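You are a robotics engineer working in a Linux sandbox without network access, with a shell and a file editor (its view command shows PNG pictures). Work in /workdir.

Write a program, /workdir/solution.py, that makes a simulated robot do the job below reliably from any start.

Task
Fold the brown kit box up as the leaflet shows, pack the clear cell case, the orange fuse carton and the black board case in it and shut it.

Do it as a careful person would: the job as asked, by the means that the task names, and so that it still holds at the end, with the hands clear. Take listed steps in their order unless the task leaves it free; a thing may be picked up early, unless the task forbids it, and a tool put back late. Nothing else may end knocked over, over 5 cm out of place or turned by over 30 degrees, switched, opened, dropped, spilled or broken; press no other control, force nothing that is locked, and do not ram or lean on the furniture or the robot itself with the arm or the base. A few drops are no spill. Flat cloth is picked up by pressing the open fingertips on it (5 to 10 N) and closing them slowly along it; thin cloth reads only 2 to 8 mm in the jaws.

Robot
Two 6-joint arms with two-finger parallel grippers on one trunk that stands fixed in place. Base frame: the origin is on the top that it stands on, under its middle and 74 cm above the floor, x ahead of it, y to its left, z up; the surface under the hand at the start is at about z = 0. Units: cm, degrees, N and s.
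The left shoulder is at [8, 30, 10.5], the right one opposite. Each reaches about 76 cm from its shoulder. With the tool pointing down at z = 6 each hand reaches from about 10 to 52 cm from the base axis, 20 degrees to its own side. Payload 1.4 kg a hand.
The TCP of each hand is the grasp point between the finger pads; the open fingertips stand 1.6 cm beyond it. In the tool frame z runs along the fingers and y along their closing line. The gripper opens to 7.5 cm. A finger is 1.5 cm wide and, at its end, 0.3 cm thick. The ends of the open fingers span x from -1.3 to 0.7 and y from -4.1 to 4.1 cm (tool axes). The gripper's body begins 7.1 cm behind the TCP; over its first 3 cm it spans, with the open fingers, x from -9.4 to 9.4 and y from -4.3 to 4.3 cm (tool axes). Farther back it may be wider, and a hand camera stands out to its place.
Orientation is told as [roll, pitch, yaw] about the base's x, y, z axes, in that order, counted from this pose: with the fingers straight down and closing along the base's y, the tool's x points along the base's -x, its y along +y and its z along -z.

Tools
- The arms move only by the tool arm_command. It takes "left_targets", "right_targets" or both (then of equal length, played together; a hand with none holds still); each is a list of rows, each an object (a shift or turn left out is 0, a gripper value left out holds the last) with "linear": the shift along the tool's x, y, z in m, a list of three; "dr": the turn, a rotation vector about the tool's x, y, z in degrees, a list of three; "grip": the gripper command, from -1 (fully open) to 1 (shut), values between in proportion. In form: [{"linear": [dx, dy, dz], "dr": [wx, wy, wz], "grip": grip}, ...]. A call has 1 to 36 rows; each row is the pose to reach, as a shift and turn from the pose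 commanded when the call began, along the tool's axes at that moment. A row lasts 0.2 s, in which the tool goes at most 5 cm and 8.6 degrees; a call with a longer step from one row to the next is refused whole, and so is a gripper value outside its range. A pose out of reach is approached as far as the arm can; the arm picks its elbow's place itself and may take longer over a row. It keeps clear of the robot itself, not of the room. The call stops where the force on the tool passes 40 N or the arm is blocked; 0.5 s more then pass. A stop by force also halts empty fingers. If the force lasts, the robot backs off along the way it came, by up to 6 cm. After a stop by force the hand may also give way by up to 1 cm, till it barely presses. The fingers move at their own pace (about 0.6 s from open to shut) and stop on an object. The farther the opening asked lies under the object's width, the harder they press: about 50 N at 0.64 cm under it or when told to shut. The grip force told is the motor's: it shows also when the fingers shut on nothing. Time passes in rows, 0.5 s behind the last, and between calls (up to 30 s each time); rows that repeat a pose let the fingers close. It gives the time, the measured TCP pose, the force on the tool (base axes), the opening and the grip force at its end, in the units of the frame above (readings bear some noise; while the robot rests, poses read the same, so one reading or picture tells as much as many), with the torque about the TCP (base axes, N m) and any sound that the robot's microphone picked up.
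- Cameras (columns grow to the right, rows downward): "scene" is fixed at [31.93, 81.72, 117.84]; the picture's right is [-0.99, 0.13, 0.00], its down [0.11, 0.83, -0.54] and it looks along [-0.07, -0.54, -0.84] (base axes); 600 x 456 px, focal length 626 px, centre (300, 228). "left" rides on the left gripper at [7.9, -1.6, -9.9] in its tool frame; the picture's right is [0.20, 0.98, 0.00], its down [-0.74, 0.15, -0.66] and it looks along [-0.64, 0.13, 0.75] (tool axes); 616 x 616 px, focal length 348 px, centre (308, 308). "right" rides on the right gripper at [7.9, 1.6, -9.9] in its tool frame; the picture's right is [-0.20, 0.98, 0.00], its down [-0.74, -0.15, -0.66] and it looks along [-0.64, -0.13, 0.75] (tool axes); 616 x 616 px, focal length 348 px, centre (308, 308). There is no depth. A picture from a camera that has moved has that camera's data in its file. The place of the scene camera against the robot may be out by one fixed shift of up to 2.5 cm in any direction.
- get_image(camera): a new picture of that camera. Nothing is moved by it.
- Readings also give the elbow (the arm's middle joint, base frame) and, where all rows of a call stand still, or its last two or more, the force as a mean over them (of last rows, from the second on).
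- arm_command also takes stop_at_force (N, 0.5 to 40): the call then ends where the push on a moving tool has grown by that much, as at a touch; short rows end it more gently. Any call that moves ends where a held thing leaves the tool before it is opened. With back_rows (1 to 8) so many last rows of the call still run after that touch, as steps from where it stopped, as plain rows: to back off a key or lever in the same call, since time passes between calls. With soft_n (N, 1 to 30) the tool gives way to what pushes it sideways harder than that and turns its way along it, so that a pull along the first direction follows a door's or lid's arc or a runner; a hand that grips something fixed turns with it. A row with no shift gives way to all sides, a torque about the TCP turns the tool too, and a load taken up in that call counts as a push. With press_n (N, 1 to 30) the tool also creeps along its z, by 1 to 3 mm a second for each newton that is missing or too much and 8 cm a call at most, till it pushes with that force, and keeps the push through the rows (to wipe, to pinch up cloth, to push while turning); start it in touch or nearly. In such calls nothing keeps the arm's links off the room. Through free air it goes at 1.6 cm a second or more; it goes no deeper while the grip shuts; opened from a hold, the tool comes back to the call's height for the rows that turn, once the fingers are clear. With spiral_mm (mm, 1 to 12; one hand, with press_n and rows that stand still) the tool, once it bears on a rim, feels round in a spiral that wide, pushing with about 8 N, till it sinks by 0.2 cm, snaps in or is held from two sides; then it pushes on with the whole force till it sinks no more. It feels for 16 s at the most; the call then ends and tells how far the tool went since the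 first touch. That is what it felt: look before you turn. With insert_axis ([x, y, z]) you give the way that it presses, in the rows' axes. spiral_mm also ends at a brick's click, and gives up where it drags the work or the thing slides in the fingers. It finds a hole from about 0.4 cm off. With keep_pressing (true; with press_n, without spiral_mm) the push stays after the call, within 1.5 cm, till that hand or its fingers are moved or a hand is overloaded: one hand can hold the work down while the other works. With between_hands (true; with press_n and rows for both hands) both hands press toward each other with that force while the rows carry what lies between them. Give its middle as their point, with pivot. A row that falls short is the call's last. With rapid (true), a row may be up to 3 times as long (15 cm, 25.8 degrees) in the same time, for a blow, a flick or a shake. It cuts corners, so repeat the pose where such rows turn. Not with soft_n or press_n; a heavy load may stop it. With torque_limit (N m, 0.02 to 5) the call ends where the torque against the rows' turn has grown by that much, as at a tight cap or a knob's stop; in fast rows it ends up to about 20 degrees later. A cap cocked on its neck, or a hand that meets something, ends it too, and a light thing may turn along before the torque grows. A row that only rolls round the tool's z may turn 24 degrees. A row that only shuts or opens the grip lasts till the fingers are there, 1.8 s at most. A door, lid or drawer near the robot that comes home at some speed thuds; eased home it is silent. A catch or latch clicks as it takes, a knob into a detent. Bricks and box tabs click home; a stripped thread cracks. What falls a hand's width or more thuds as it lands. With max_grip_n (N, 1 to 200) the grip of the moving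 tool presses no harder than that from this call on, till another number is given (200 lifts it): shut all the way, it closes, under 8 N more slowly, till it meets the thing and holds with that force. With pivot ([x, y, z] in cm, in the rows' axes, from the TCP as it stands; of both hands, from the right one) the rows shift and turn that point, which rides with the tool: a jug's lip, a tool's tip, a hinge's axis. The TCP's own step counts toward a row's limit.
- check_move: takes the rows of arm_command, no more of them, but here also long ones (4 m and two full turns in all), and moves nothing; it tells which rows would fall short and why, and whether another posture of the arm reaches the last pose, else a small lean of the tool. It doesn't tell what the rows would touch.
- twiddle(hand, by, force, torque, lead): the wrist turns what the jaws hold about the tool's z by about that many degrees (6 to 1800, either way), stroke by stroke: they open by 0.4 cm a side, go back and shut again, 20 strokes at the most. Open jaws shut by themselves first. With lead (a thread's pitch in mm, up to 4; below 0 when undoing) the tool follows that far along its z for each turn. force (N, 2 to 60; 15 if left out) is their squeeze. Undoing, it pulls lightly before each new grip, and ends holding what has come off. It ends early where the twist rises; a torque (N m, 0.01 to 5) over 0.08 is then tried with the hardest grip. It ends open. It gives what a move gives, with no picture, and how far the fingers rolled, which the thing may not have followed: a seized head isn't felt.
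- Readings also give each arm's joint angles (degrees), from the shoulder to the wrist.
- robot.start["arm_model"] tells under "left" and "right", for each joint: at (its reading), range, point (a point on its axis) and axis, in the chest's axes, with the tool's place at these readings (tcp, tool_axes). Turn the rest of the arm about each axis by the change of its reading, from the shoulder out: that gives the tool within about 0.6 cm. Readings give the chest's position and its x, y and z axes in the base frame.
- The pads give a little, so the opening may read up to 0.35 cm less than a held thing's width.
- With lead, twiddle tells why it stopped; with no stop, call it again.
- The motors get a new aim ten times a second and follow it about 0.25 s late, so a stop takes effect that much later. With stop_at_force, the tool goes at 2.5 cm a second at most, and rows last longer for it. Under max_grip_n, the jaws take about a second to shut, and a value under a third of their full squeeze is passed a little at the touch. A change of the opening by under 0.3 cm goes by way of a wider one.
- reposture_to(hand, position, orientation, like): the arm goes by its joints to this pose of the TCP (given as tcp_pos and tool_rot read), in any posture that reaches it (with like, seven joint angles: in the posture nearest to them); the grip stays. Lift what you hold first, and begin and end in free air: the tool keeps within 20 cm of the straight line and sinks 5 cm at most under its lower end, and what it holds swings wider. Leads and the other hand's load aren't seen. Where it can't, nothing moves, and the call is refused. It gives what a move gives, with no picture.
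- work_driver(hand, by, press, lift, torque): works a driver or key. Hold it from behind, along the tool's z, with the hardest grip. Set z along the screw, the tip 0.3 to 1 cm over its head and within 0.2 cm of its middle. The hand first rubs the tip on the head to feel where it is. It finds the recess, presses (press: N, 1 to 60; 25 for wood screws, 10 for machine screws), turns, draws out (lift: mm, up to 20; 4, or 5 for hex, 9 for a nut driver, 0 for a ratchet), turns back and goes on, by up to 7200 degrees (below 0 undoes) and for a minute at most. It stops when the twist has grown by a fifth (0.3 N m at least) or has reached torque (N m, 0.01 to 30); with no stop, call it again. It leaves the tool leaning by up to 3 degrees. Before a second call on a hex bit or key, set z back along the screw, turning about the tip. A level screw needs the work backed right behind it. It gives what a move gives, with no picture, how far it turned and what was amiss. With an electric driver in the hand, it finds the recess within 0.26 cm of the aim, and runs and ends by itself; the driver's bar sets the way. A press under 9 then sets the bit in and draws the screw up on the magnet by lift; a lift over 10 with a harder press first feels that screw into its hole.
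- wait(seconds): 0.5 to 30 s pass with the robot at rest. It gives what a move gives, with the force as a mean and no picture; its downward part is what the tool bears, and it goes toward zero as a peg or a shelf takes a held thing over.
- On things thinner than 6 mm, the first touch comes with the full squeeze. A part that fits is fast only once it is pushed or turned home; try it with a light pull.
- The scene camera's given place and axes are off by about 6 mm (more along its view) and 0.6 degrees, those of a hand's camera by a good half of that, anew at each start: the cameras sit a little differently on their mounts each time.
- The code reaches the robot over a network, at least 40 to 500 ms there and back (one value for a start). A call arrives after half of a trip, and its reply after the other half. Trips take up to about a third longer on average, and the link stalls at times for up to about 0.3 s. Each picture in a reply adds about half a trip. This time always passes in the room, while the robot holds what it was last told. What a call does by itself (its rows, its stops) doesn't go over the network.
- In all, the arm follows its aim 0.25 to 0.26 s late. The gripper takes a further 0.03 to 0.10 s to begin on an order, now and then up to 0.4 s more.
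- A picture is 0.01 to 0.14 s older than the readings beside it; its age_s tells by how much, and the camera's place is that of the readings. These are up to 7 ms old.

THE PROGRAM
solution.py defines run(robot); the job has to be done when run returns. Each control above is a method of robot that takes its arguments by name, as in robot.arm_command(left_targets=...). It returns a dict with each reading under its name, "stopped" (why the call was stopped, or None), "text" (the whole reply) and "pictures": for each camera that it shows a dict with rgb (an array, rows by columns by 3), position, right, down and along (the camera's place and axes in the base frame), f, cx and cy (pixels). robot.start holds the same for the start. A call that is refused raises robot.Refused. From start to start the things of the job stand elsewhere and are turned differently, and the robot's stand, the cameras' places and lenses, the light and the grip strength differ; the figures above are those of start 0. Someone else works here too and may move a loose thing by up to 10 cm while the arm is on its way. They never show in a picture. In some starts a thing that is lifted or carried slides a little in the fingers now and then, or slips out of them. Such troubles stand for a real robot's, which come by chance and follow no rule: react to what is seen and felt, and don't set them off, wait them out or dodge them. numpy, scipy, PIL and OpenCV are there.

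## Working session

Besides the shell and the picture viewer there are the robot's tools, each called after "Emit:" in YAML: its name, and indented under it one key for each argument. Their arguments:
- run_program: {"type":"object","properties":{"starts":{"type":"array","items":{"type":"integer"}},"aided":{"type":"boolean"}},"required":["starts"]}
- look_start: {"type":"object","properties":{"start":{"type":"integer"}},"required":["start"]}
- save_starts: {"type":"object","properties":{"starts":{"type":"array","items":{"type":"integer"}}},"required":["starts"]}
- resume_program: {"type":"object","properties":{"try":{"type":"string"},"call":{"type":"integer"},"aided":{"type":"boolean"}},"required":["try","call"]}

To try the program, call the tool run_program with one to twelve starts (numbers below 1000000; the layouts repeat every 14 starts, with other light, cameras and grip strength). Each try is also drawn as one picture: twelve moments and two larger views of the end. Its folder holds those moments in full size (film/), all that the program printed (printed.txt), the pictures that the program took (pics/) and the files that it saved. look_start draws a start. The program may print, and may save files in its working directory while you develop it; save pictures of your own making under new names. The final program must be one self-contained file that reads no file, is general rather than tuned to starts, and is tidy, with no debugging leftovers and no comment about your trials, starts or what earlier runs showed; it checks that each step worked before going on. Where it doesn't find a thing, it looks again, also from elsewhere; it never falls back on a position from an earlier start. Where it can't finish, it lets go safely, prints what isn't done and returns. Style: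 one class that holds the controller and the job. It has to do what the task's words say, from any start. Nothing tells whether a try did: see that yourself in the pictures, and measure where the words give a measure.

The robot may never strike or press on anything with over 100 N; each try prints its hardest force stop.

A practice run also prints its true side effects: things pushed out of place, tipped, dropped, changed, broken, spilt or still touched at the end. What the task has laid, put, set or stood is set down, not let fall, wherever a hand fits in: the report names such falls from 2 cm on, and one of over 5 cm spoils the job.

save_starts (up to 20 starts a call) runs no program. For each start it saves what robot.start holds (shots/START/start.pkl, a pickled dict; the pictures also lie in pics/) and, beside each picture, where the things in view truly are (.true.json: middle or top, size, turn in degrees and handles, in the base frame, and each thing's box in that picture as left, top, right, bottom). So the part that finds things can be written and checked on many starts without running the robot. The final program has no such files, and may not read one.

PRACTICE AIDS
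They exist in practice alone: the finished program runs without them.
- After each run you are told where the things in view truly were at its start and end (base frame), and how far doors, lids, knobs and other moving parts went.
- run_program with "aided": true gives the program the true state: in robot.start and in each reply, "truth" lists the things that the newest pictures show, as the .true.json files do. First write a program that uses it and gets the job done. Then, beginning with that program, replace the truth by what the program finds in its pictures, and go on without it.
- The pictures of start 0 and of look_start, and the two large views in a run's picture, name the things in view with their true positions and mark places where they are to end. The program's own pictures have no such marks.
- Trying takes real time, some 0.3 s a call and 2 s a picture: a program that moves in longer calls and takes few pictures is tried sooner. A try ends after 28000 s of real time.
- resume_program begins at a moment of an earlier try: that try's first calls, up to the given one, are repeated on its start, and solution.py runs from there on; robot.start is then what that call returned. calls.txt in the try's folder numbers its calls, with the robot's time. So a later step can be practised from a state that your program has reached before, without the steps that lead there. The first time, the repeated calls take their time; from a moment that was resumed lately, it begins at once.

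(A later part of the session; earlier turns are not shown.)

```bash
cd /workdir; ls; wc -l src/*.py; ls runs | tail -15; ls runs/077_start2 | head -50
```

```text
build.py
dev
exp
pics
runs
shots
solution.py
src
start0
tab.py
   192 src/00_head.py
   492 src/05_box.py
   204 src/06_pictures.py
    57 src/07_state.py
   342 src/10_motion.py
   199 src/20_plans.py
   266 src/30_eyes.py
   162 src/35_views.py
   274 src/40_shift.py
   283 src/50_job.py
  2471 total
076_start37
076_start51
076_start9
077_start0
077_start1
077_start10
077_start11
077_start12
077_start13
077_start2
077_start3
077_start5
077_start6
077_start7
077_start9
calls.txt
ckpt01_46.pkl
ckpt02_46.pkl
ckpt03_46.pkl
ckpt04_62.pkl
ckpt05_145.pkl
ckpt06_229.pkl
ckpt07_266.pkl
ckpt08_300.pkl
ckpt09_342.pkl
ckpt10_381.pkl
ckpt11_414.pkl
ckpt12_457.pkl
ckpt13_474.pkl
ckpt14_520.pkl
ckpt15_753.pkl
ckpt16_839.pkl
ckpt17_873.pkl
ckpt18_906.pkl
ckpt19_924.pkl
ckpt20_984.pkl
film
film.png
log.txt
pics
printed.txt
records.pkl
solution.py
```

```bash
cd /workdir; cat src/50_job.py
```

```text
    # ------------------------------------------------------------ the steps
    def take(self, step, press=True):
        """Brings the box to a good place for a step, has one hand hold it there and takes the other to its start."""
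        plan = self.bring(step, self.options(step), self.best_plan)
        holder, hold = OTHER[plan.hand], plan.holds[0]
        near = eased(hold, Z) if press else lid_press(hold, self.folds['back'] + 7)
        self.park(plan.hand)
        self.travel(holder, placed([eased(near, 2.2 * Z * press + Z * (not press))], self.pose)[0])
        self.confirm_box(holder)
        self.work({holder: [near]}, 1.5, max_grip_n=30)
        if press:
            self.work({holder: [eased(hold), hold]}, .4)
        start = next(iter(plan.stages.values()))[0]
        self.travel(plan.hand, placed([start], self.pose)[0])
        self.confirm_box(plan.hand)
        self.work({plan.hand: [start]}, max_grip_n=30)
        self.begun = True
        return plan.hand, plan.stages, plan.holds

    def finish(self, step, hand, sure=False):
        """Lets the box go and looks at what the step has done."""
        self.expect(outcomes(step)[0])
        self.rise(OTHER[hand], 6.5)
        try:
            self.park(OTHER[hand])
        except Trouble:
            self.park_both()
        self.inspect(hand, outcomes(step)[:1 if sure else None])

    def slipped(self, hand):
        """Whether a finger has shot past the edge that it pushes against."""
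        return self.lag(hand, unit(self.aim[hand].force * vec(1, 1, 0)))[0] < -2.2

    def lift_edge(self, hand, ways):
        """Lifts a side's edge with more and more force till it is high enough; tells whether the finger has stayed on it."""
        low = self.here(hand).tip[2]
        for way in ways:
            if self.slipped(hand) or self.here(hand).tip[2] > low + 1.45:
                break
            self.work({hand: [way]}, .2)
        return not self.slipped(hand)

    def prise(self, hand, stages, bent):
        """Bites into a flat side's edge and lifts it; once the crease is bent a little, the next bite gets under the edge."""
        for _ in range(5):
            self.work({hand: stages['down'][:1]}, 1.5)
            self.work({hand: stages['down'][1:]}, .5)
            self.work({hand: stages['bite']}, .5)
            lifted = self.lift_edge(hand, stages['lift'])
            if bent:
                return
            if lifted:
                bent = True
                self.pause(2)
            self.work({hand: stages['let go']}, 1.5)
        raise Trouble('the finger slips off the edge')

    def fold_side(self, step):
        for hand in HANDS:
            self.calibrate(hand, 3)
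        hand, stages, _ = self.take(step)
        if self.folds[step] < 25:
            self.prise(hand, stages, self.folds[step] > 6)
        else:
            self.work({hand: stages['down'][:2]}, 1.5)
        self.work({hand: stages['sweep'][:1] if self.folds[step] < 55 else [eased(stages['sweep'][0])]}, .5)
        self.follow(hand, stages['sweep'][1:], 14)
        self.pause(7)
        self.work({hand: stages['back']}, 1)
        self.finish(step, hand)

    def fold_ear(self, step):
        hand, stages, _ = self.take(step)
        self.work({hand: stages['down']})
        self.work({hand: stages['sweep']}, .6)
        self.pause(5)
        self.work({hand: stages['back'] + stages['square']}, 1)
        self.finish(step, hand)

    def start_crease(self, step):
        """Tips the box by a side, so that the table bends the front's or the back's crease and leaves it a little raised."""
        end, angle, seconds = (-1, 28, 3) if 'front' in step else (1, 46, 4)
        _, hand, stages, needed = self.bring(step, self.tip_options(end, angle), self.tip_plan)
        self.park(OTHER[hand], needed)
        self.travel(hand, placed(stages['down'], self.pose)[0])
        self.confirm_box(hand)
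        self.begun = True
        self.work({hand: stages['down']})
        self.work({hand: stages['tip'][:1] * 2}, max_grip_n=200)
        self.work({hand: stages['tip']})
        self.pause(seconds)
        self.work({hand: stages['tip'][::-1]})
        self.work({hand: stages['down'][::-1]})
        self.loosen(vec(.8, .8, 2.5))
        self.inspect(hand, outcomes(step))

    def fold_front(self, step):
        """Raises the front wall, rolls its inner wall over the ears and pushes the tabs into their slots."""
        hand, stages, _ = self.take(step)
        if 'under' in stages:
            self.work({hand: stages['under']}, .5)
            self.work({hand: stages['raise']}, 1)
            self.work({hand: stages['pinch']})
            self.work({hand: stages['bend']}, .7)
            self.pause(2)
            self.work({hand: stages['leave']})
        if 'roll' in stages:
            self.work({hand: stages['behind']})
            self.work({hand: stages['roll']}, .7)
            self.follow(hand, stages['tuck'], 12, .6)
            self.pause(2)
        else:
            self.work({hand: stages['inside']}, 1)
        self.work({hand: stages['near']}, .5)
        self.work({hand: stages['clinch']}, .5, max_grip_n=200)
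        for way in stages['latch']:
            if self.clicks < 2:
                self.work({hand: [way] * 2}, .5)
        self.work({hand: stages['off']}, .5)
        self.finish(step, hand, sure=self.clicks > 0)

    def fold_wing(self, step):
        """Folds a wing or the flap up: it rides up on a finger as the lid is pressed flat."""
        hand, stages, (hold,) = self.take(step, press=False)
        self.work({hand: stages['under'][1:]}, .7)
        self.work({OTHER[hand]: [lid_press(hold, self.folds['back'] * k) for k in (1, .5)]}, .6)
        self.work({OTHER[hand]: [eased(hold), hold], hand: stages['meet']}, .6)
        self.follow(hand, stages['sweep'][:4], 9)
        self.follow(hand, stages['sweep'][4:], 16, 1., .7, 3)
        self.pause(4 if step == 'flap' else 6)
        self.work({hand: stages['back']}, 1)
        self.finish(step, hand)

    def raise_back(self, step):
        hand, stages, _ = self.take(step)
        self.work({hand: stages['under'][1:]})
        self.work({hand: stages['raise']}, 1.2)
        self.pause(5)
        self.work({hand: stages['back']}, 1.5)
        self.finish(step, hand)

    def shut_lid(self, step):
        """Draws the lid over, then tucks the flap in while the other hand stands behind the box."""
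        hand, stages, (hold, stopper) = self.take(step)
        holder = OTHER[hand]
        self.work({hand: stages['behind'][1:]})
        self.work({hand: stages['draw']}, 1.)
        self.work({holder: [eased(hold), eased(hold, 2 * Z - hold.axes[:, 2]), slipping_out(hold)]})
        self.expect({'back': 90, 'lid': 41})
        self.park(holder)
        self.follow(hand, stages['swing'], 8, 1.5, .5, 3)
        self.expect({'lid': 64})
        self.travel(holder, placed([standing_off(stopper)], self.pose)[0])
        self.work({holder: [eased(stopper, X), eased(stopper)]}, .6)
        self.work({hand: stages['cradle']}, .4)
        for way in stages['fold'] + stages['tuck']:
            self.work({hand: [way], holder: [stopper]}, .4)
        self.work({hand: stages['press'][:1], holder: [eased(stopper)]}, .4)
        if self.lag(hand, -Z)[0] < .8:
            self.work({hand: stages['press'][1:]}, .4)
        self.work({holder: [standing_off(stopper)]})
        self.pause(5)
        self.rise(hand, 9)
        self.finish(step, hand)

    def put_away(self, name):
        """Takes a thing to a handy place out of the box's way."""
        for _ in range(3):
            goal = self.parking(name)
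            if goal is not None:
                return self.carry(name, goal)
            self.drag(name)
        raise Trouble(f'no hand can carry the {name}')

    def set_aside(self, name):
        if name not in self.items:
            self.find_item(name)
        self.aside.append(name)
        if self.in_the_way(name):
            self.put_away(name)

    def pack(self, name):
        """Brings the box to where a thing, and if it can be those after it, can be put in; then puts that thing in."""
        def goal(other, pose):
            R, t = frame_of(pose)
            return R @ Y * ITEMS[other].slot + t + pose[2] * Z

        def plan_at(pose, _):
            plan = self.carry_plan(name, goal(name, pose), pose, 9)
            if plan is None or plan.heights.max() > 6:
                return NO_PLAN._replace(room=.35) if plan else NO_PLAN
            later = [self.carry_plan(other, goal(other, pose), pose, 3) for other in self.items if other != name]
            return NO_PLAN._replace(room=.7 + min(plan.room, 1.5) / 3 + .2 * sum(way.heights.max() < 6 for way in later if way))

        def options():
            scores = self.grip_rooms(name, self.items[name], self.pose, OPEN)
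            best = np.argsort(np.where(scores > .3, costs - scores, 99), axis=None)[:min(12, (scores > .3).sum())]
            return [Option(HANDS[h], {'down': [eased(chosen(grips, k), slot + up * Z) for up in (5.5, 0)]}, None)
                    for h, k in zip(*np.unravel_index(best, scores.shape))]

        if name not in self.items:
            self.find_item(name)
        slot, (grips, costs) = ITEMS[name].slot * Y, item_grips(name)
        if not self.lies_in_box(name):
            if not options() or self.station('pack', options(), plan_at)[1] is None:
                self.put_away(name)
            self.bring('pack', options(), plan_at)
        self.carry(name, slot, into_box=True)
        if (np.abs(self.in_box(self.items[name]) - slot) < (2, 1, 14)).all():
            self.packed.append(name)
            del self.items[name]

    # ------------------------------------------------------------ the job
    def recover(self, guesses):
        """Looks at the box anew after a mishap; the guesses tell how the creases that were worked on may stand."""
        self.doubt = loosened(self.doubt, fold_slots(name for name, angle in self.folds.items() if abs(angle) > 5), 4)
        if guesses:
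            self.expect(guesses[0])
        self.find_box(guesses[1:])
        if guesses:
            self.inspect(self.nearer_hand(self.pose), [{name: self.folds[name] for name in guesses[0]}] + guesses)

    def achieve(self, step, action, done, tries=6):
        """Repeats a step till it is done; after a mishap it lets go and looks anew."""
        guesses = None
        for attempt in range(tries + 1):
            try:
                if guesses is not None:
                    self.recover(guesses)
                self.begun, guesses, before = False, None, self.folds
                if done():
                    return
                if attempt < tries:
                    action(step)
            except Trouble as trouble:
                print(f'{step}: {trouble}')
                self.let_go()
                if guesses is None:
                    guesses = [{name: before[name] for name in outcomes(step)[0]}] + outcomes(step) if self.begun else []
        raise Trouble(f'it did not succeed in {tries} tries')

    def steps(self):
        """The steps in their order: name, action, and how to tell that it is done."""
        def beyond(crease, angle):
            return lambda: self.folds[crease] > angle

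        for name in ITEMS:
            yield name, self.set_aside, lambda: self.aside.count(name) > 2 or name in self.items and not self.in_the_way(name)
        sides = sorted(('left side', 'right side'), key=lambda step: -self.station(step, self.options(step), self.best_plan)[0])
        for step in sides:
            yield step, self.fold_side, beyond(step, 80)
        near, far = HANDS[::self.mirror]
        for step in (far + ' back ear', far + ' front ear', near + ' front ear', near + ' back ear'):
            yield step, self.fold_ear, beyond(step, 70)
        yield 'front crease', self.start_crease, beyond('front', 7)
        self.clicks = 0
        yield 'front', self.fold_front, lambda: self.clicks >= 2
        self.expect({'front': 89, 'rim': 84, 'inner': 96}, 1.)
        yield 'back crease', self.start_crease, beyond('back', 8)
        for step in (near + ' wing', far + ' wing'):
            yield step, self.fold_wing, beyond(step, 85)
        yield 'flap', self.fold_wing, beyond('flap', 55)
        yield 'back', self.raise_back, beyond('back', 38)
        for name in ITEMS:
            yield name, self.pack, lambda: name in self.packed
        yield 'shut', self.shut_lid, lambda: self.folds['back'] + self.folds['lid'] > 172

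    def do_job(self):
        step = 'survey'
        try:
            self.survey()
            for step, action, done in self.steps():
                self.achieve(step, action, done)
            print('The box is folded, packed and shut.')
        except Trouble as trouble:
            print(f'Not done: the step "{step}" and those after it, because {trouble}.')
            self.let_go()
        with suppress(Trouble):
            self.park_both()


def run(robot):
    BoxPacker(robot).do_job()
```

```bash
cd /workdir; cat src/05_box.py
```

```text
# ---------------------------------------------------------------- the box
CARD = .3
Panel = namedtuple('Panel', 'parent hinge outward outline')


def both_halves(half):
    return half + [(x, -y) for x, y in half[::-1]]


def cut_panels():
    """The blank as it lies flat: each panel with its parent, a point of its crease, the way it runs on, its outline."""
    panels = {'floor': (None, (0, 0), X, both_halves([(6.4, 9.15), (-6.4, 9.15)])),
              'front': ('floor', (-6.4, 0), -X, both_halves([(-6.4, 9.15), (-10.33, 9.15)])),
              'rim': ('front', (-10.33, 0), -X, both_halves([(-10.33, 8.87), (-11.02, 8.86)])),
              'inner': ('rim', (-11.02, 0), -X, both_halves([(-11.02, 8.86), (-14.57, 8.59), (-14.58, 6.9), (-14.87, 6.7),
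                                                             (-14.87, 3.5), (-14.58, 3.3)])),
              'back': ('floor', (6.4, 0), X, both_halves([(10.3, 8.95), (6.4, 8.95)])),
              'lid': ('back', (10.3, 0), X, both_halves([(22.13, 8.7), (10.3, 8.7)])),
              'flap': ('lid', (22.13, 0), X, both_halves([(25.15, 7.04), (22.13, 8.17)]))}
    for name, s in SIDE.items():
        def flip(points):
            return [(x, y * s) for x, y in points[::s]]
        side = name + ' side'
        panels[side] = ('floor', (0, 9.15 * s), Y * s, flip([(6.05, 9.15), (6.05, 13.03), (-6.05, 13.03), (-6.05, 9.15)]))
        panels[name + ' front ear'] = (side, (-6.05, 11 * s), -X, flip(
            [(-6.05, 9.45), (-6.05, 12.83), (-8.96, 12.83), (-11, 11.82), (-11, 9.45)]))
        panels[name + ' back ear'] = (side, (6.05, 11 * s), X, flip(
            [(10.8, 9.45), (10.8, 11.81), (8.76, 12.82), (6.05, 12.82), (6.05, 9.45)]))
        panels[name + ' wing'] = ('lid', (17.3, 8.7 * s), Y * s, flip(
            [(21.44, 8.7), (20.27, 11.76), (14.37, 11.76), (12.78, 10.96), (11.44, 9.92), (10.84, 8.7)]))
    return {name: Panel(parent, vec(*hinge, CARD / 2), outward, np.array([(x, y, CARD / 2) for x, y in outline]))
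            for name, (parent, hinge, outward, outline) in panels.items()}


PANELS = cut_panels()


def frame_of(pose):
    """Axes and origin of something that lies on the table at (x, y, yaw)."""
    return about(Z, pose[2]), vec(pose[0], pose[1], 0)


def distance(a, b):
    """How far two poses lie apart; four degrees count as a cm."""
    return np.linalg.norm((a - b)[..., :2], axis=-1) + np.abs(wrap((a - b)[..., 2])) / 4


def panel_frames(pose, folds):
    """For each panel, the turn and shift that take it from the flat blank to its place."""
    frames = {'floor': frame_of(pose)}
    for name, panel in PANELS.items():
        if panel.parent:
            R, t = frames[panel.parent]
            fold = about(np.cross(panel.outward, Z), folds.get(name, 0.))
            frames[name] = R @ fold, t + R @ (panel.hinge - fold @ panel.hinge)
    return frames


def edge_points(outline, step):
    return np.array([a + (b - a) * k for a, b in zip(outline, np.roll(outline, -1, 0))
                     for k in np.arange(0, 1, 1 / np.ceil(np.linalg.norm(b - a) / step))])


def spread(outline, step):
    """Points along a flat outline and over its inside."""
    low, high = outline.min(0), outline.max(0)
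    contour = outline[:, :2].astype(np.float32)
    return np.vstack([edge_points(outline, step)] + [
        vec(x, y, low[2]) for x in np.arange(low[0] + step, high[0], step)
        for y in np.arange(low[1] + step, high[1], step) if cv2.pointPolygonTest(contour, (x, y), True) > step / 3])


PANEL_POINTS = {name: spread(panel.outline, 1.8) for name, panel in PANELS.items()}
PANEL_EDGES = {name: edge_points(panel.outline, .7) for name, panel in PANELS.items()}


def box_points(pose, folds, points=PANEL_POINTS):
    return np.vstack([points[name] @ R.T + t for name, (R, t) in panel_frames(pose, folds).items()])


def placed(ways, pose):
    """Ways given in the box frame, in the robot's frame."""
    R, t = frame_of(pose)
    return [w._replace(tip=R @ w.tip + t, axes=R @ w.axes, force=R @ w.force) for w in ways]


def all_placed(rows, pose):
    """The same for stacked ways."""
    R, t = frame_of(pose)
    return rows._replace(tip=rows.tip @ R.T + t, axes=R @ rows.axes, force=rows.force @ R.T)


def stacked(ways):
    """The fields of a list of ways as arrays."""
    return Way(*(np.array(field, float) for field in zip(*ways)))


def chosen(rows, index):
    """Some rows of arrays that belong together."""
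    return type(rows)(*(field[index] for field in rows))


def between(start, ways, step, turn=6., newtons=3.):
    """The ways with as many points between them as keep each row within a step, a turn and a change of force."""
    rows = []
    for end in ways:
        rotation = spin_of(inverse(start.axes) @ end.axes)
        count = max(np.linalg.norm(end.tip - start.tip) / step, np.linalg.norm(rotation) / turn,
                    np.linalg.norm(end.force - start.force) / newtons, abs(end.width - start.width) / 1.5)
        count = max(1, int(np.ceil(count - 1e-6)))
        for k in np.arange(1, count + 1) / count:
            rows.append(Way(start.tip + (end.tip - start.tip) * k, start.axes @ spin(rotation * k),
                            start.width + (end.width - start.width) * k,
                            start.force + (end.force - start.force) * k, end.finger))
        start = end
    return rows


def pad(point, push, finger, tilt=4., width=OPEN, force=np.zeros(3), lean=0.):
    """The pose that has the end of one finger's inner face at a point, facing the way of the push."""
    across = push * cos(tilt) + Z * sin(tilt)
    axes = about(across, lean) @ tool_axes(push * sin(tilt) - Z * cos(tilt), -finger * across)
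    return Way(point + across * width / 2, axes, width, force, finger)


def leaning(azimuth, lean, roll):
    """Axes of a tool whose wrist stands off toward an azimuth, rolled about its fingers."""
    return about(Z, azimuth) @ about(Y, lean) @ about(Z, roll) @ DOWN


def arc(hinge, push, angle, radius):
    """A point of a panel that has been raised by an angle from lying flat against the push."""
    return hinge + (Z * sin(angle) - push * cos(angle)) * radius


def normal(push, angle):
    """The way in which such a panel moves on."""
    return push * sin(angle) + Z * cos(angle)


def prise_ways(hinge, push, length, squeeze, finger):
    """Raises a flat panel a little, by the friction of a finger that is pushed hard against its edge."""
    def at(angle, beyond=0., height=-.15, force=0 * Z):
        return pad(arc(hinge, push, angle, length + beyond) + height * Z, push, finger, 7, 4.5, force)

    def lifting(a, newtons):
        return at(a, 0, -.12, newtons * normal(push, a) - arc(0, push, a, squeeze))

    return {'down': [at(0, 1.4, 3), at(0, 1.1, .5), at(0, .9, force=-6 * Z)],
            'bite': [at(0, force=squeeze * push - 6 * Z)],
            'lift': [at(0, force=squeeze * push)] + [lifting(*row) for row in (
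                (5, 2.7), (10, 4.2), (15, 5.7), (20, 5.7), (25, 5.7), (25, 7), (26, 8.3), (27, 9.6), (28, 11))],
            'let go': [at(25), at(25, 1.4)]}


def crease_ways(hinge, push, length, angle, finger):
    """Sweeps a panel that stands a little off the table over to an angle, and follows it back to its rest."""
    def at(a, force=0 * Z, clear=0.):
        point = arc(hinge, push, a, length - 1) - .15 * normal(push, a)
        if a < 88:
            point = arc(hinge, push, a, length) - Z - .15 * push
        return pad(np.maximum(point - clear * push, vec(-99, -99, .15)), push, finger, 10, 4.5, force)

    sweep = [at(45, 9 * push + Z)]
    sweep += [at(a, 4.5 * normal(push, a) + 1.5 * push) for a in np.arange(60, angle - 10, 15)]
    sweep += [at(angle, 8 * normal(push, angle))] * 3
    back = [at(a, clear=.4) for a in (*np.arange(angle - 20, 85, -20), 70)]
    return {'sweep': sweep, 'back': back + [back[-1]._replace(tip=back[-1].tip + 5 * Z)]}


def finger_end(depth):
    """Corners of the shut fingers' last cm, from the tip, in the tool's axes."""
    return np.array([(x, s * (.25 + .17 * d), -d) for d in (0, depth) for x in (.7, -.4 - .9 * d) for s in (1, -1)])


def finger_room(rows, points):
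    """Least gap between the wedges of the fingers, at each of some ways (stacked), and some points."""
    x, y, z = np.moveaxis((points - rows.tip[:, None]) @ rows.axes, -1, 0)
    y = np.abs(y) - rows.width[:, None] / 2
    return np.max([x - .7, .74 * (.9 * z - .4 - x), z, -z - 7, y - .25 + .17 * z, -y], 0).min(1, initial=9)


def ear_ways(side, end, lean, leaning_to, heel):
    """Leads an ear round its upright crease with the shut fingertips, then sets the side upright again.

    Directions are told as the ear's angle at which its outer face looks that way; heel is a first and a last one.
    Gives None unless the very tips touch the ear at first: a touch higher up would push the side over instead.
    """
    def outside(a):
        return side * Y * cos(a) + end * X * sin(a)

    def axes_at(a):
        return about(np.cross(Z, outside(leaning_to)), lean) @ tool_axes(-Z, np.cross(Z, outside(np.interp(a, (0, 150), heel))))

    def reach(a, depth):
        return (-finger_end(depth) @ axes_at(a).T @ outside(a)).max()

    def at(a, clear=0., newtons=0., above=0.):
        height = np.interp(a, (0, 70), (.9, 2.2))
        tip = vec(6.05 * end, 9.45 * side, height + above) + 3.4 * outside(a + 90)
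        return Way(tip + (.15 + clear + reach(a, 3.3 - height)) * outside(a), axes_at(a), 0., -newtons * outside(a))

    def beside(clear, height, newtons=0.):
        return Way(vec(4 * end, (9.3 + reach(0, 1) + clear) * side, height), axes_at(0), 0., -newtons * side * Y)

    if any((-finger_end(1)[4:] @ axes_at(a).T @ outside(a)).max() > reach(a, 0) - .06 for a in (-10, 10, 30)):
        return None
    return {'down': [at(-40, 1, above=4), at(-40, 1)],
            'sweep': [at(a, newtons=1.2) for a in (-25, -5, 15, 35, 55, 75, 95, 115, 135, 148)],
            'back': [at(a, .3) for a in (125, 100, 75)] + [at(75, .3, above=3)],
            'square': [beside(1.3, 5.2), beside(1.3, 2.8), beside(-.15, 2.8, 1.5), beside(1, 2.8), beside(1, 5.2)]}


def side_grip(side, x, closing, lean):
    """The jaws round a standing side."""
    return Way(vec(x, 9.4 * side, 1.3), about(Y, lean) @ tool_axes(-Z, closing * Y), 3.5)


def tipped(end, angle):
    """Turn and shift that tip the box over the crease of its front (-1) or back (1) wall."""
    R, hinge = about(Y, end * angle), vec(6.4 * end, 0, .15)
    return R, hinge - R @ hinge


def chain_ways(hinge, push, reach, finger, angles):
    """Raises a row of panels whose end is a little off the table through some angles."""
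    def at(a):
        overlap, tilt = np.interp(a, (14, 32, 50, 70), (1.6, 2, 2.2, 2.1)), np.interp(a, (50, 70, 90), (20, 12, 0))
        tip = arc(hinge, push, a, reach) - overlap * Z if a < 70 else arc(hinge, push, a, reach - overlap)
        return pad(tip - .15 * push, push, finger, tilt, 4.5, 26 / reach * unit(push + normal(push, a)))

    return {'under': [pad(arc(hinge, push, 0, reach + 1) + h * Z, push, finger, 20, 4.5) for h in (3.5, .15)],
            'raise': [at(a) for a in angles]}


def roll_ways(y, finger):
    """Starts the rim's first crease, rolls the inner wall over the ears and pushes its foot home."""
    upright, foot = pad(0, X, finger, 0).axes, vec(-6.4, y, .15)

    def pinching(front, newtons=0., width=0.):
        return Way(arc(foot, X, front, 3.93) + .25 * Z, upright, width, -newtons * normal(X, front))

    def pressing(x, z, force=0 * Z, tilt=0., width=4.):
        return pad(vec(x, y, z), -X, -finger, tilt, width, force)

    def clinching(tilt, newtons):
        return pressing(-5.5, 1.15, -newtons * Z, tilt, 1.1 + .03 * tilt)._replace(width=0.)

    def rolling(front, rim, inner, newtons, slant=0., tilt=0.):
        angle = front + rim + inner
        x, _, z = arc(foot, X, front, 3.93) + arc(0, X, front + rim, .69) + arc(0, X, angle, 2.9) - .15 * normal(X, angle)
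        return pressing(x - .25 * (angle < 180), z, newtons * normal(X, angle + slant), tilt)

    return {'pinch': [pinching(90, width=2.)] + [pinching(90)] * 2,
            'bend': [pinching(a, n) for a, n in ((70, 0), (50, 3), (28, 6), (8, 6))],
            'leave': [pinching(45), pinching(45, width=4.), pressing(-7, 8.3)],
            'behind': [pressing(-14, 8.3), pressing(-14, 4.2)],
            'roll': [rolling(20, 42, 0, 0), rolling(38, 44, 0, 1), rolling(55, 46, 0, 2), rolling(72, 48, 0, 3),
                     rolling(86, 52, 3, 3.5), rolling(90, 64, 8, 5)],
            'tuck': [rolling(90, 74, 16, 7.5, 10), rolling(90, 78, 35, 8.5, 10, 3), rolling(90, 80, 55, 8, 0, 6),
                     rolling(90, 84, 75, 8, -10, 7)],
            'inside': [pressing(-4.3, 6.5), pressing(-4.3, 1.6)],
            'near': [pressing(-4.6, 1.2, -7 * X, 4, 2.4)] * 2,
            'clinch': [clinching(0, 0)] * 4,
            'latch': [clinching(tilt, 8) for tilt in (0, 7, 12, 17, 22)],
            'off': [pressing(-5, 1.2, tilt=8, width=3.)] * 2 + [pressing(-4.8, 6)]}


def slanted(push, lean, roll, sway=0.):
    """Axes of a tool whose wrist trails a push by lean and stands to one side of it by sway."""
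    return about(push, sway) @ leaning(np.degrees(np.arctan2(-push[1], -push[0])), lean, roll)


def touching(point, push, axes, depth, force):
    """The shut fingers, at some depth from their tip, against a point."""
    along = axes[:, 2]
    facing = unit(push - along * (push @ along))
    return Way(point + depth * along - facing * (finger_end(depth)[4:] @ axes.T @ facing).max(), axes, 0., force)


def pushing(end, push, angle, axes, overlap, force=0 * Z):
    """The shut fingers against the outer face of a raised panel, reaching over its end by overlap."""
    outside = -normal(push, angle)
    depth = overlap if axes[:, 2] @ outside > -.1 else 0.
    return touching(end + .15 * outside - (overlap - depth) * arc(0, push, angle, 1), push, axes, depth, force)


def ramp_ways(hinge, push, raised, angle, newtons, roll, sway):
    """Sets the fingers as a ramp under a wing or flap of the raised lid, and sweeps it over once the lid is flat."""
    def at(a, force=0 * Z, shift=0 * Z):
        axes = slanted(push, np.interp(a, (40, 110), (34 if roll else 28, 18)), roll, sway)
        way = pushing(arc(hinge, push, a, 3.04), push, a, axes, np.interp(a, (45, 85, 130), (1.7, 1.3, .8)), force)
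        sunk = max(.3 - (way.tip + finger_end(1) @ axes.T)[:, 2].min(), 0) * (a < 90)
        return way._replace(tip=way.tip + shift + sunk * Z)

    R, t = tipped(1, -raised)
    edge = R @ arc(hinge, push, 0, 3.04) + t - .15 * Z
    low, high = np.split(at(38).tip + finger_end(1) @ at(38).axes.T, 2)
    beside_edge = low + (high - low) * ((edge - low)[:, 2:] / (high - low)[:, 2:]).clip(0, 9)
    short = np.clip(((beside_edge - edge) @ push).max() + .1, 0, 1)
    return {'under': [at(38, shift=-2.8 * push + 5.5 * Z), at(38, shift=-2.8 * push), at(38, shift=-short * push)],
            'meet': [at(38, 2 * push)],
            'sweep': [at(a, newtons * normal(push, max(a, 78))) for a in (*range(45, angle - 8, 15), angle, angle, angle)],
            'back': [at(a, shift=-.4 * push) for a in (*range(angle - 20, 85, -20), 75)] + [at(75, shift=5 * Z - push)]}


def lid_end(y, angle):
    """A point of the flap's crease; the lid turns first about the back wall's foot and then about its top."""
    return arc(vec(6.4, y, .15), -X, min(angle, 90), 3.9) + arc(0, -X, angle, 11.83)


def back_ways(y, roll, sway):
    """Raises the back wall by the lid's end."""
    def at(a, newtons=0., shift=0 * Z):
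        way = pushing(lid_end(y, a), -X, a, slanted(-X, np.interp(a, (20, 90), (20, 12)), roll, sway), 1.8, newtons * normal(-X, a))
        return way._replace(tip=way.tip + shift)

    return {'under': [at(10, shift=1.8 * X + 7 * Z), at(10, shift=1.8 * X)],
            'raise': [at(10, 1)] + [at(a, 2) for a in (22, 35, 50, 65, 80, 92, 100)],
            'back': [at(a, shift=.5 * X) for a in (90, 75, 60, 45)] + [at(42, shift=2 * X + 5 * Z)]}


def shut_ways(y, finger, sway, start, angle):
    """Draws the lid over from an angle with one finger, folds the flap under with the other and presses the lid home."""
    def at(a, lean, forward=0., down=0., shift=0 * Z, width=6.8):
        point = lid_end(y, a) - np.interp(a, (50, 130), (1.8, 2.2)) * arc(0, -X, max(a, 90 + lean), 1) - .2 * normal(-X, a)
        return pad(point + shift, -X, finger, -lean, width, -forward * X - down * Z, sway)

    draw = [(47, start), (62, start + 3, 1, -.5), (75, start + 8, 1.5), (90, start + 10, 2, 1),
            (104, start + 10, 2, 2.5), (116, start + 10, 1.5, 3), (131, start / 2 + 6, .5, 3.5)]
    draw = [row for row in draw if row[0] > angle - 8]
    above = np.interp(angle, (47, 90), (5, 3))
    return {'behind': [at(angle - 5, draw[0][1], shift=2 * X + above * Z), at(angle - 5, draw[0][1], shift=1.5 * X)],
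            'draw': [at(*row) for row in draw],
            'swing': [at(143, 4, 0, 4), at(150, -8, 0, 3.5)],
            'cradle': [at(150, -12, 0, 3, width=3.7), at(150, 4, -1, 3, width=3.6)],
            'fold': [at(151, 13, -5, 3.5, width=3.2), at(154, 18, -5, 3.5, width=2.8)],
            'tuck': [at(a, lean, -5, 3.5, width=2.8) for a, lean in ((160, 20), (165, 22), (170, 24))],
            'press': [at(171, 20, 0, 4, width=3.6), at(172, 5, 0, 4, width=4.4), at(176, -6, 0, 6, width=4.4),
                      at(181, -10, 0, 8, width=4.4)]}


def stoppers(y):
    """Ways (stacked) in which the shut fingertips can stand against the back wall."""
    return stacked([touching(vec(6.55, y, 2.2), -X, leaning(azimuth, lean, roll), 0., -5 * X)
                    for azimuth, lean in ((0, 18), (0, 30), (40, 22), (-40, 22), (40, 35), (-40, 35), (60, 38), (-60, 38))
                    for roll in range(0, 360, 30)])


def holds(points, newtons, pull=0 * Z, height=CARD):
    """Ways (stacked) in which the shut fingertips can press on some points of the card."""
    axes = leaning(*np.array(list(product(range(0, 360, 30), (12, 25, 38), range(0, 360, 45)))).T)
    tips = np.repeat([(point[0], point[1], height) for point in points], len(axes), 0)
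    return Way(tips, np.tile(axes, (len(points), 1, 1)), 0 * tips[:, 0], 0 * tips + pull - newtons * Z, 0 * tips[:, 0])


def lid_press(hold, angle):
    """The way of a hold on the lid while that is raised by an angle."""
    R, t = tipped(1, -angle)
    return hold._replace(tip=R @ hold.tip + t, force=0 * Z)


def eased(way, shift=0 * Z):
    """A way without its force, shifted."""
    return way._replace(tip=way.tip + shift, force=0 * way.force)


def hovering(hold):
    return eased(hold, HOVER)


def slipping_out(hold):
    """Where a hand that holds the box from inside goes to when the lid is over it."""
    return eased(hold, 3 * Z - 2 * hold.axes[..., 2] - 3.5 * X)


def standing_off(stopper):
    return eased(stopper, HOVER + X)


# Ways to hold the box and to leave off (both stacked), the standing card to keep clear of and by how much,
# and the stages that the hold lasts for if not for all.
Hold = namedtuple('Hold', 'ways exits card margin stages')
# A way to do a step: the working hand, its ways stage by stage, and the other hand's holds.
Option = namedtuple('Option', 'hand stages holds')
# An option with the room that it leaves and with one way for each hold.
Plan = namedtuple('Plan', 'room hand stages holds')
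NO_PLAN = Plan(-1., None, None, None)


# Poses of the box near which both arms have room for a step; their mirror images serve for the mirrored steps.
STATIONS = {'left side': [(21, 19, 135), (27, 18, 40), (21, 8, 60)], 'right side': [(19, 14, 150)],
            'right back ear': [(22, 16, 135)], 'right front ear': [(17, 12, 140)],
            'left front ear': [(19, 16, 135), (29, 26, 100)], 'left back ear': [(24, 20, 150), (29, 26, 60)],
            'front crease': [(20, 5, 75)], 'front': [(20, 5, 75)], 'back crease': [(20, 5, 75), (17, 12, 30)],
            'left wing': [(17, 12, 30)], 'right wing': [(23, 30, -50), (23, 22, -110)], 'flap': [(22, 16, -105)],
            'back': [(24, 12, -105)], 'pack': [(19, 11, -60), (19, 4, 15)],
            'shut': [(19, 4, 15), (21, 6, 30), (24, -6, 60), (21, 14, -160)]}
BENCH, BENCH_RADIUS = vec(23, 15, 0), 30.                 # the room that the box needs on its way between them
GRID = vec(1.5, 1.5, 7.5)                                 # the steps in which its poses are searched
OVERHANG = 6.                                             # how far flat card may stand out over the table's edge


def mirrored(step):
    """A step's name with left and right swapped."""
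    return ' '.join(OTHER.get(word, word) for word in step.split())


def outcomes(step):
    """The folds that a step should leave, and then others that it may leave."""
    side, kind, raised = step.split()[0], step.split()[-1], 16
    creases, *angles = {
        'side': ((step, side + ' front ear', side + ' back ear'), (89, -25, -25), (68, 0, 0), (35, 0, 0), (4, 0, 0)),
        'ear': ((step, side + ' side'), (90, 89), (50, 89), (15, 89), (-25, 89)),
        'crease': ((side,), (raised if side == 'back' else 12,), (8,), (2,)),
        'front': (('front', 'rim', 'inner'), (89, 84, 96), (60, 50, 50), (55, 45, 0), (50, 0, 0), (20, 45, 0), (10, 0, 0)),
        'wing': ((step, 'back'), (97, raised), (72, raised), (45, raised), (10, raised)),
        'flap': ((step, 'back'), (68, raised), (95, raised), (40, raised), (10, raised)),
        'back': (('back',), (47,), (30,), (raised,)),
        'shut': (('back', 'lid', 'flap'), (88, 92, 88), (88, 70, 75), (70, 55, 75), (51, 51, 75), (47, 0, 70))}[kind]
    return [dict(zip(creases, folds)) for folds in angles]


class Trouble(Exception):
    """A step cannot be done."""


# ---------------------------------------------------------------- the things to pack
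HIDDEN, OTHER_SORT, TABLE, BROWN, PAPER, GREEN, ORANGE, YELLOW = range(8)
# Length, width and height; its Y in the box; the size of what isn't clear; the sort of its pixels and how well they fill it.
Item = namedtuple('Item', 'size slot seen sort share')
ITEMS = {'clear cell case': Item(vec(7.4, 4.4, 2.3), 5., vec(6.7, 3.6, 2.1), GREEN, .8),
         'orange fuse carton': Item(vec(7.2, 3.2, 2.8), 0., vec(7.2, 3.2, 2.8), ORANGE, .85),
         'black board case': Item(vec(7.7, 4.5, 2.2), -5., vec(7.7, 4.5, 2.2), YELLOW, .55)}
# A way to take a thing somewhere: the room at its ends, the hand, its grip, and the thing's poses and heights.
Carry = namedtuple('Carry', 'room hand grip poses heights')


def item_points(name, pose):
    """Points on the top of a thing that lies at (x, y, yaw)."""
    R, t = frame_of(pose)
    return np.array([(x, y, 1) for x in (-.5, -.17, .17, .5) for y in (-.5, 0, .5)]) * ITEMS[name].size @ R.T + t


def item_grips(name):
    """Ways (stacked) of having the jaws round a thing, and how unwelcome each is."""
    size = ITEMS[name].size
    grips = stacked([Way(vec(x, 0, max(.9, size[2] - 1.6)), about(Y, lean) @ tool_axes(-Z, closing * Y), size[1] + 1)
                     for x in (0, -2.2, 2.2) for closing in (1, -1) for lean in range(-36, 37, 12)])
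    return grips, 6 * (1 + grips.axes[:, 2, 2]) + .3 * np.abs(grips.tip[:, 0])


def glide(corners, step=1.5, turn=5.):
    """Evenly spaced poses (x, y, yaw) along straight legs."""
    corners = np.array(corners)
    gone = np.r_[0, np.cumsum(np.linalg.norm(np.diff(corners, axis=0) / (step, step, turn), axis=1))]
    return np.array([np.interp(np.linspace(0, gone[-1], 2 + int(gone[-1])), gone, column) for column in corners.T]).T


def node_at(grid, poses):
    """The numbers of those poses of a grid (by yaw, x and y) that lie nearest to some others."""
    x, y, yaw = np.round((poses - grid[0, 0, 0]) / GRID).astype(int).T
    return np.ravel_multi_index((yaw, x, y), grid.shape[:3], mode=('wrap', 'clip', 'clip'))


def round_the_base(hand, start, end, least):
    """Three poses between two others, on an arc that keeps so far off an arm's base."""
    base, k = vec(6, 30 * SIDE[hand], 0), vec(.25, .5, .75)
    x, y, yaw = (np.array([start, end]) - base).T
    radius, azimuth, yaw = (a + (b - a) * k for a, b in (np.hypot(x, y), np.arctan2(y, x), yaw))
    radius = np.maximum(radius, least)
    return base + np.c_[radius * np.cos(azimuth), radius * np.sin(azimuth), yaw]


def riding(way, poses):
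    """A way that is fixed to a thing, at each of the thing's poses."""
    R, ones = about(Z, poses[:, 2]), np.ones(len(poses))
    return Way(R @ way.tip + poses * vec(1, 1, 0), R @ way.axes, way.width * ones, R @ way.force, way.finger * ones)


def dragging(ways, toward):
    """Ways that press something on the table, with the force added that its friction takes on the way somewhere."""
    toward = toward * vec(1, 1, 0)
    return [way._replace(force=way.force - .45 * way.force[2] * toward / max(np.linalg.norm(toward), 2)) for way in ways]


def pose_held(hand, grip):
    """The pose of a thing, from the pose of the hand and of its grip on the thing."""
    R = hand.axes @ grip.axes.T
    yaw = np.degrees(np.arctan2(R[1, 0] - R[0, 1], R[0, 0] + R[1, 1]))
    return vec(*(hand.tip - about(Z, yaw) @ grip.tip)[:2], yaw)
```

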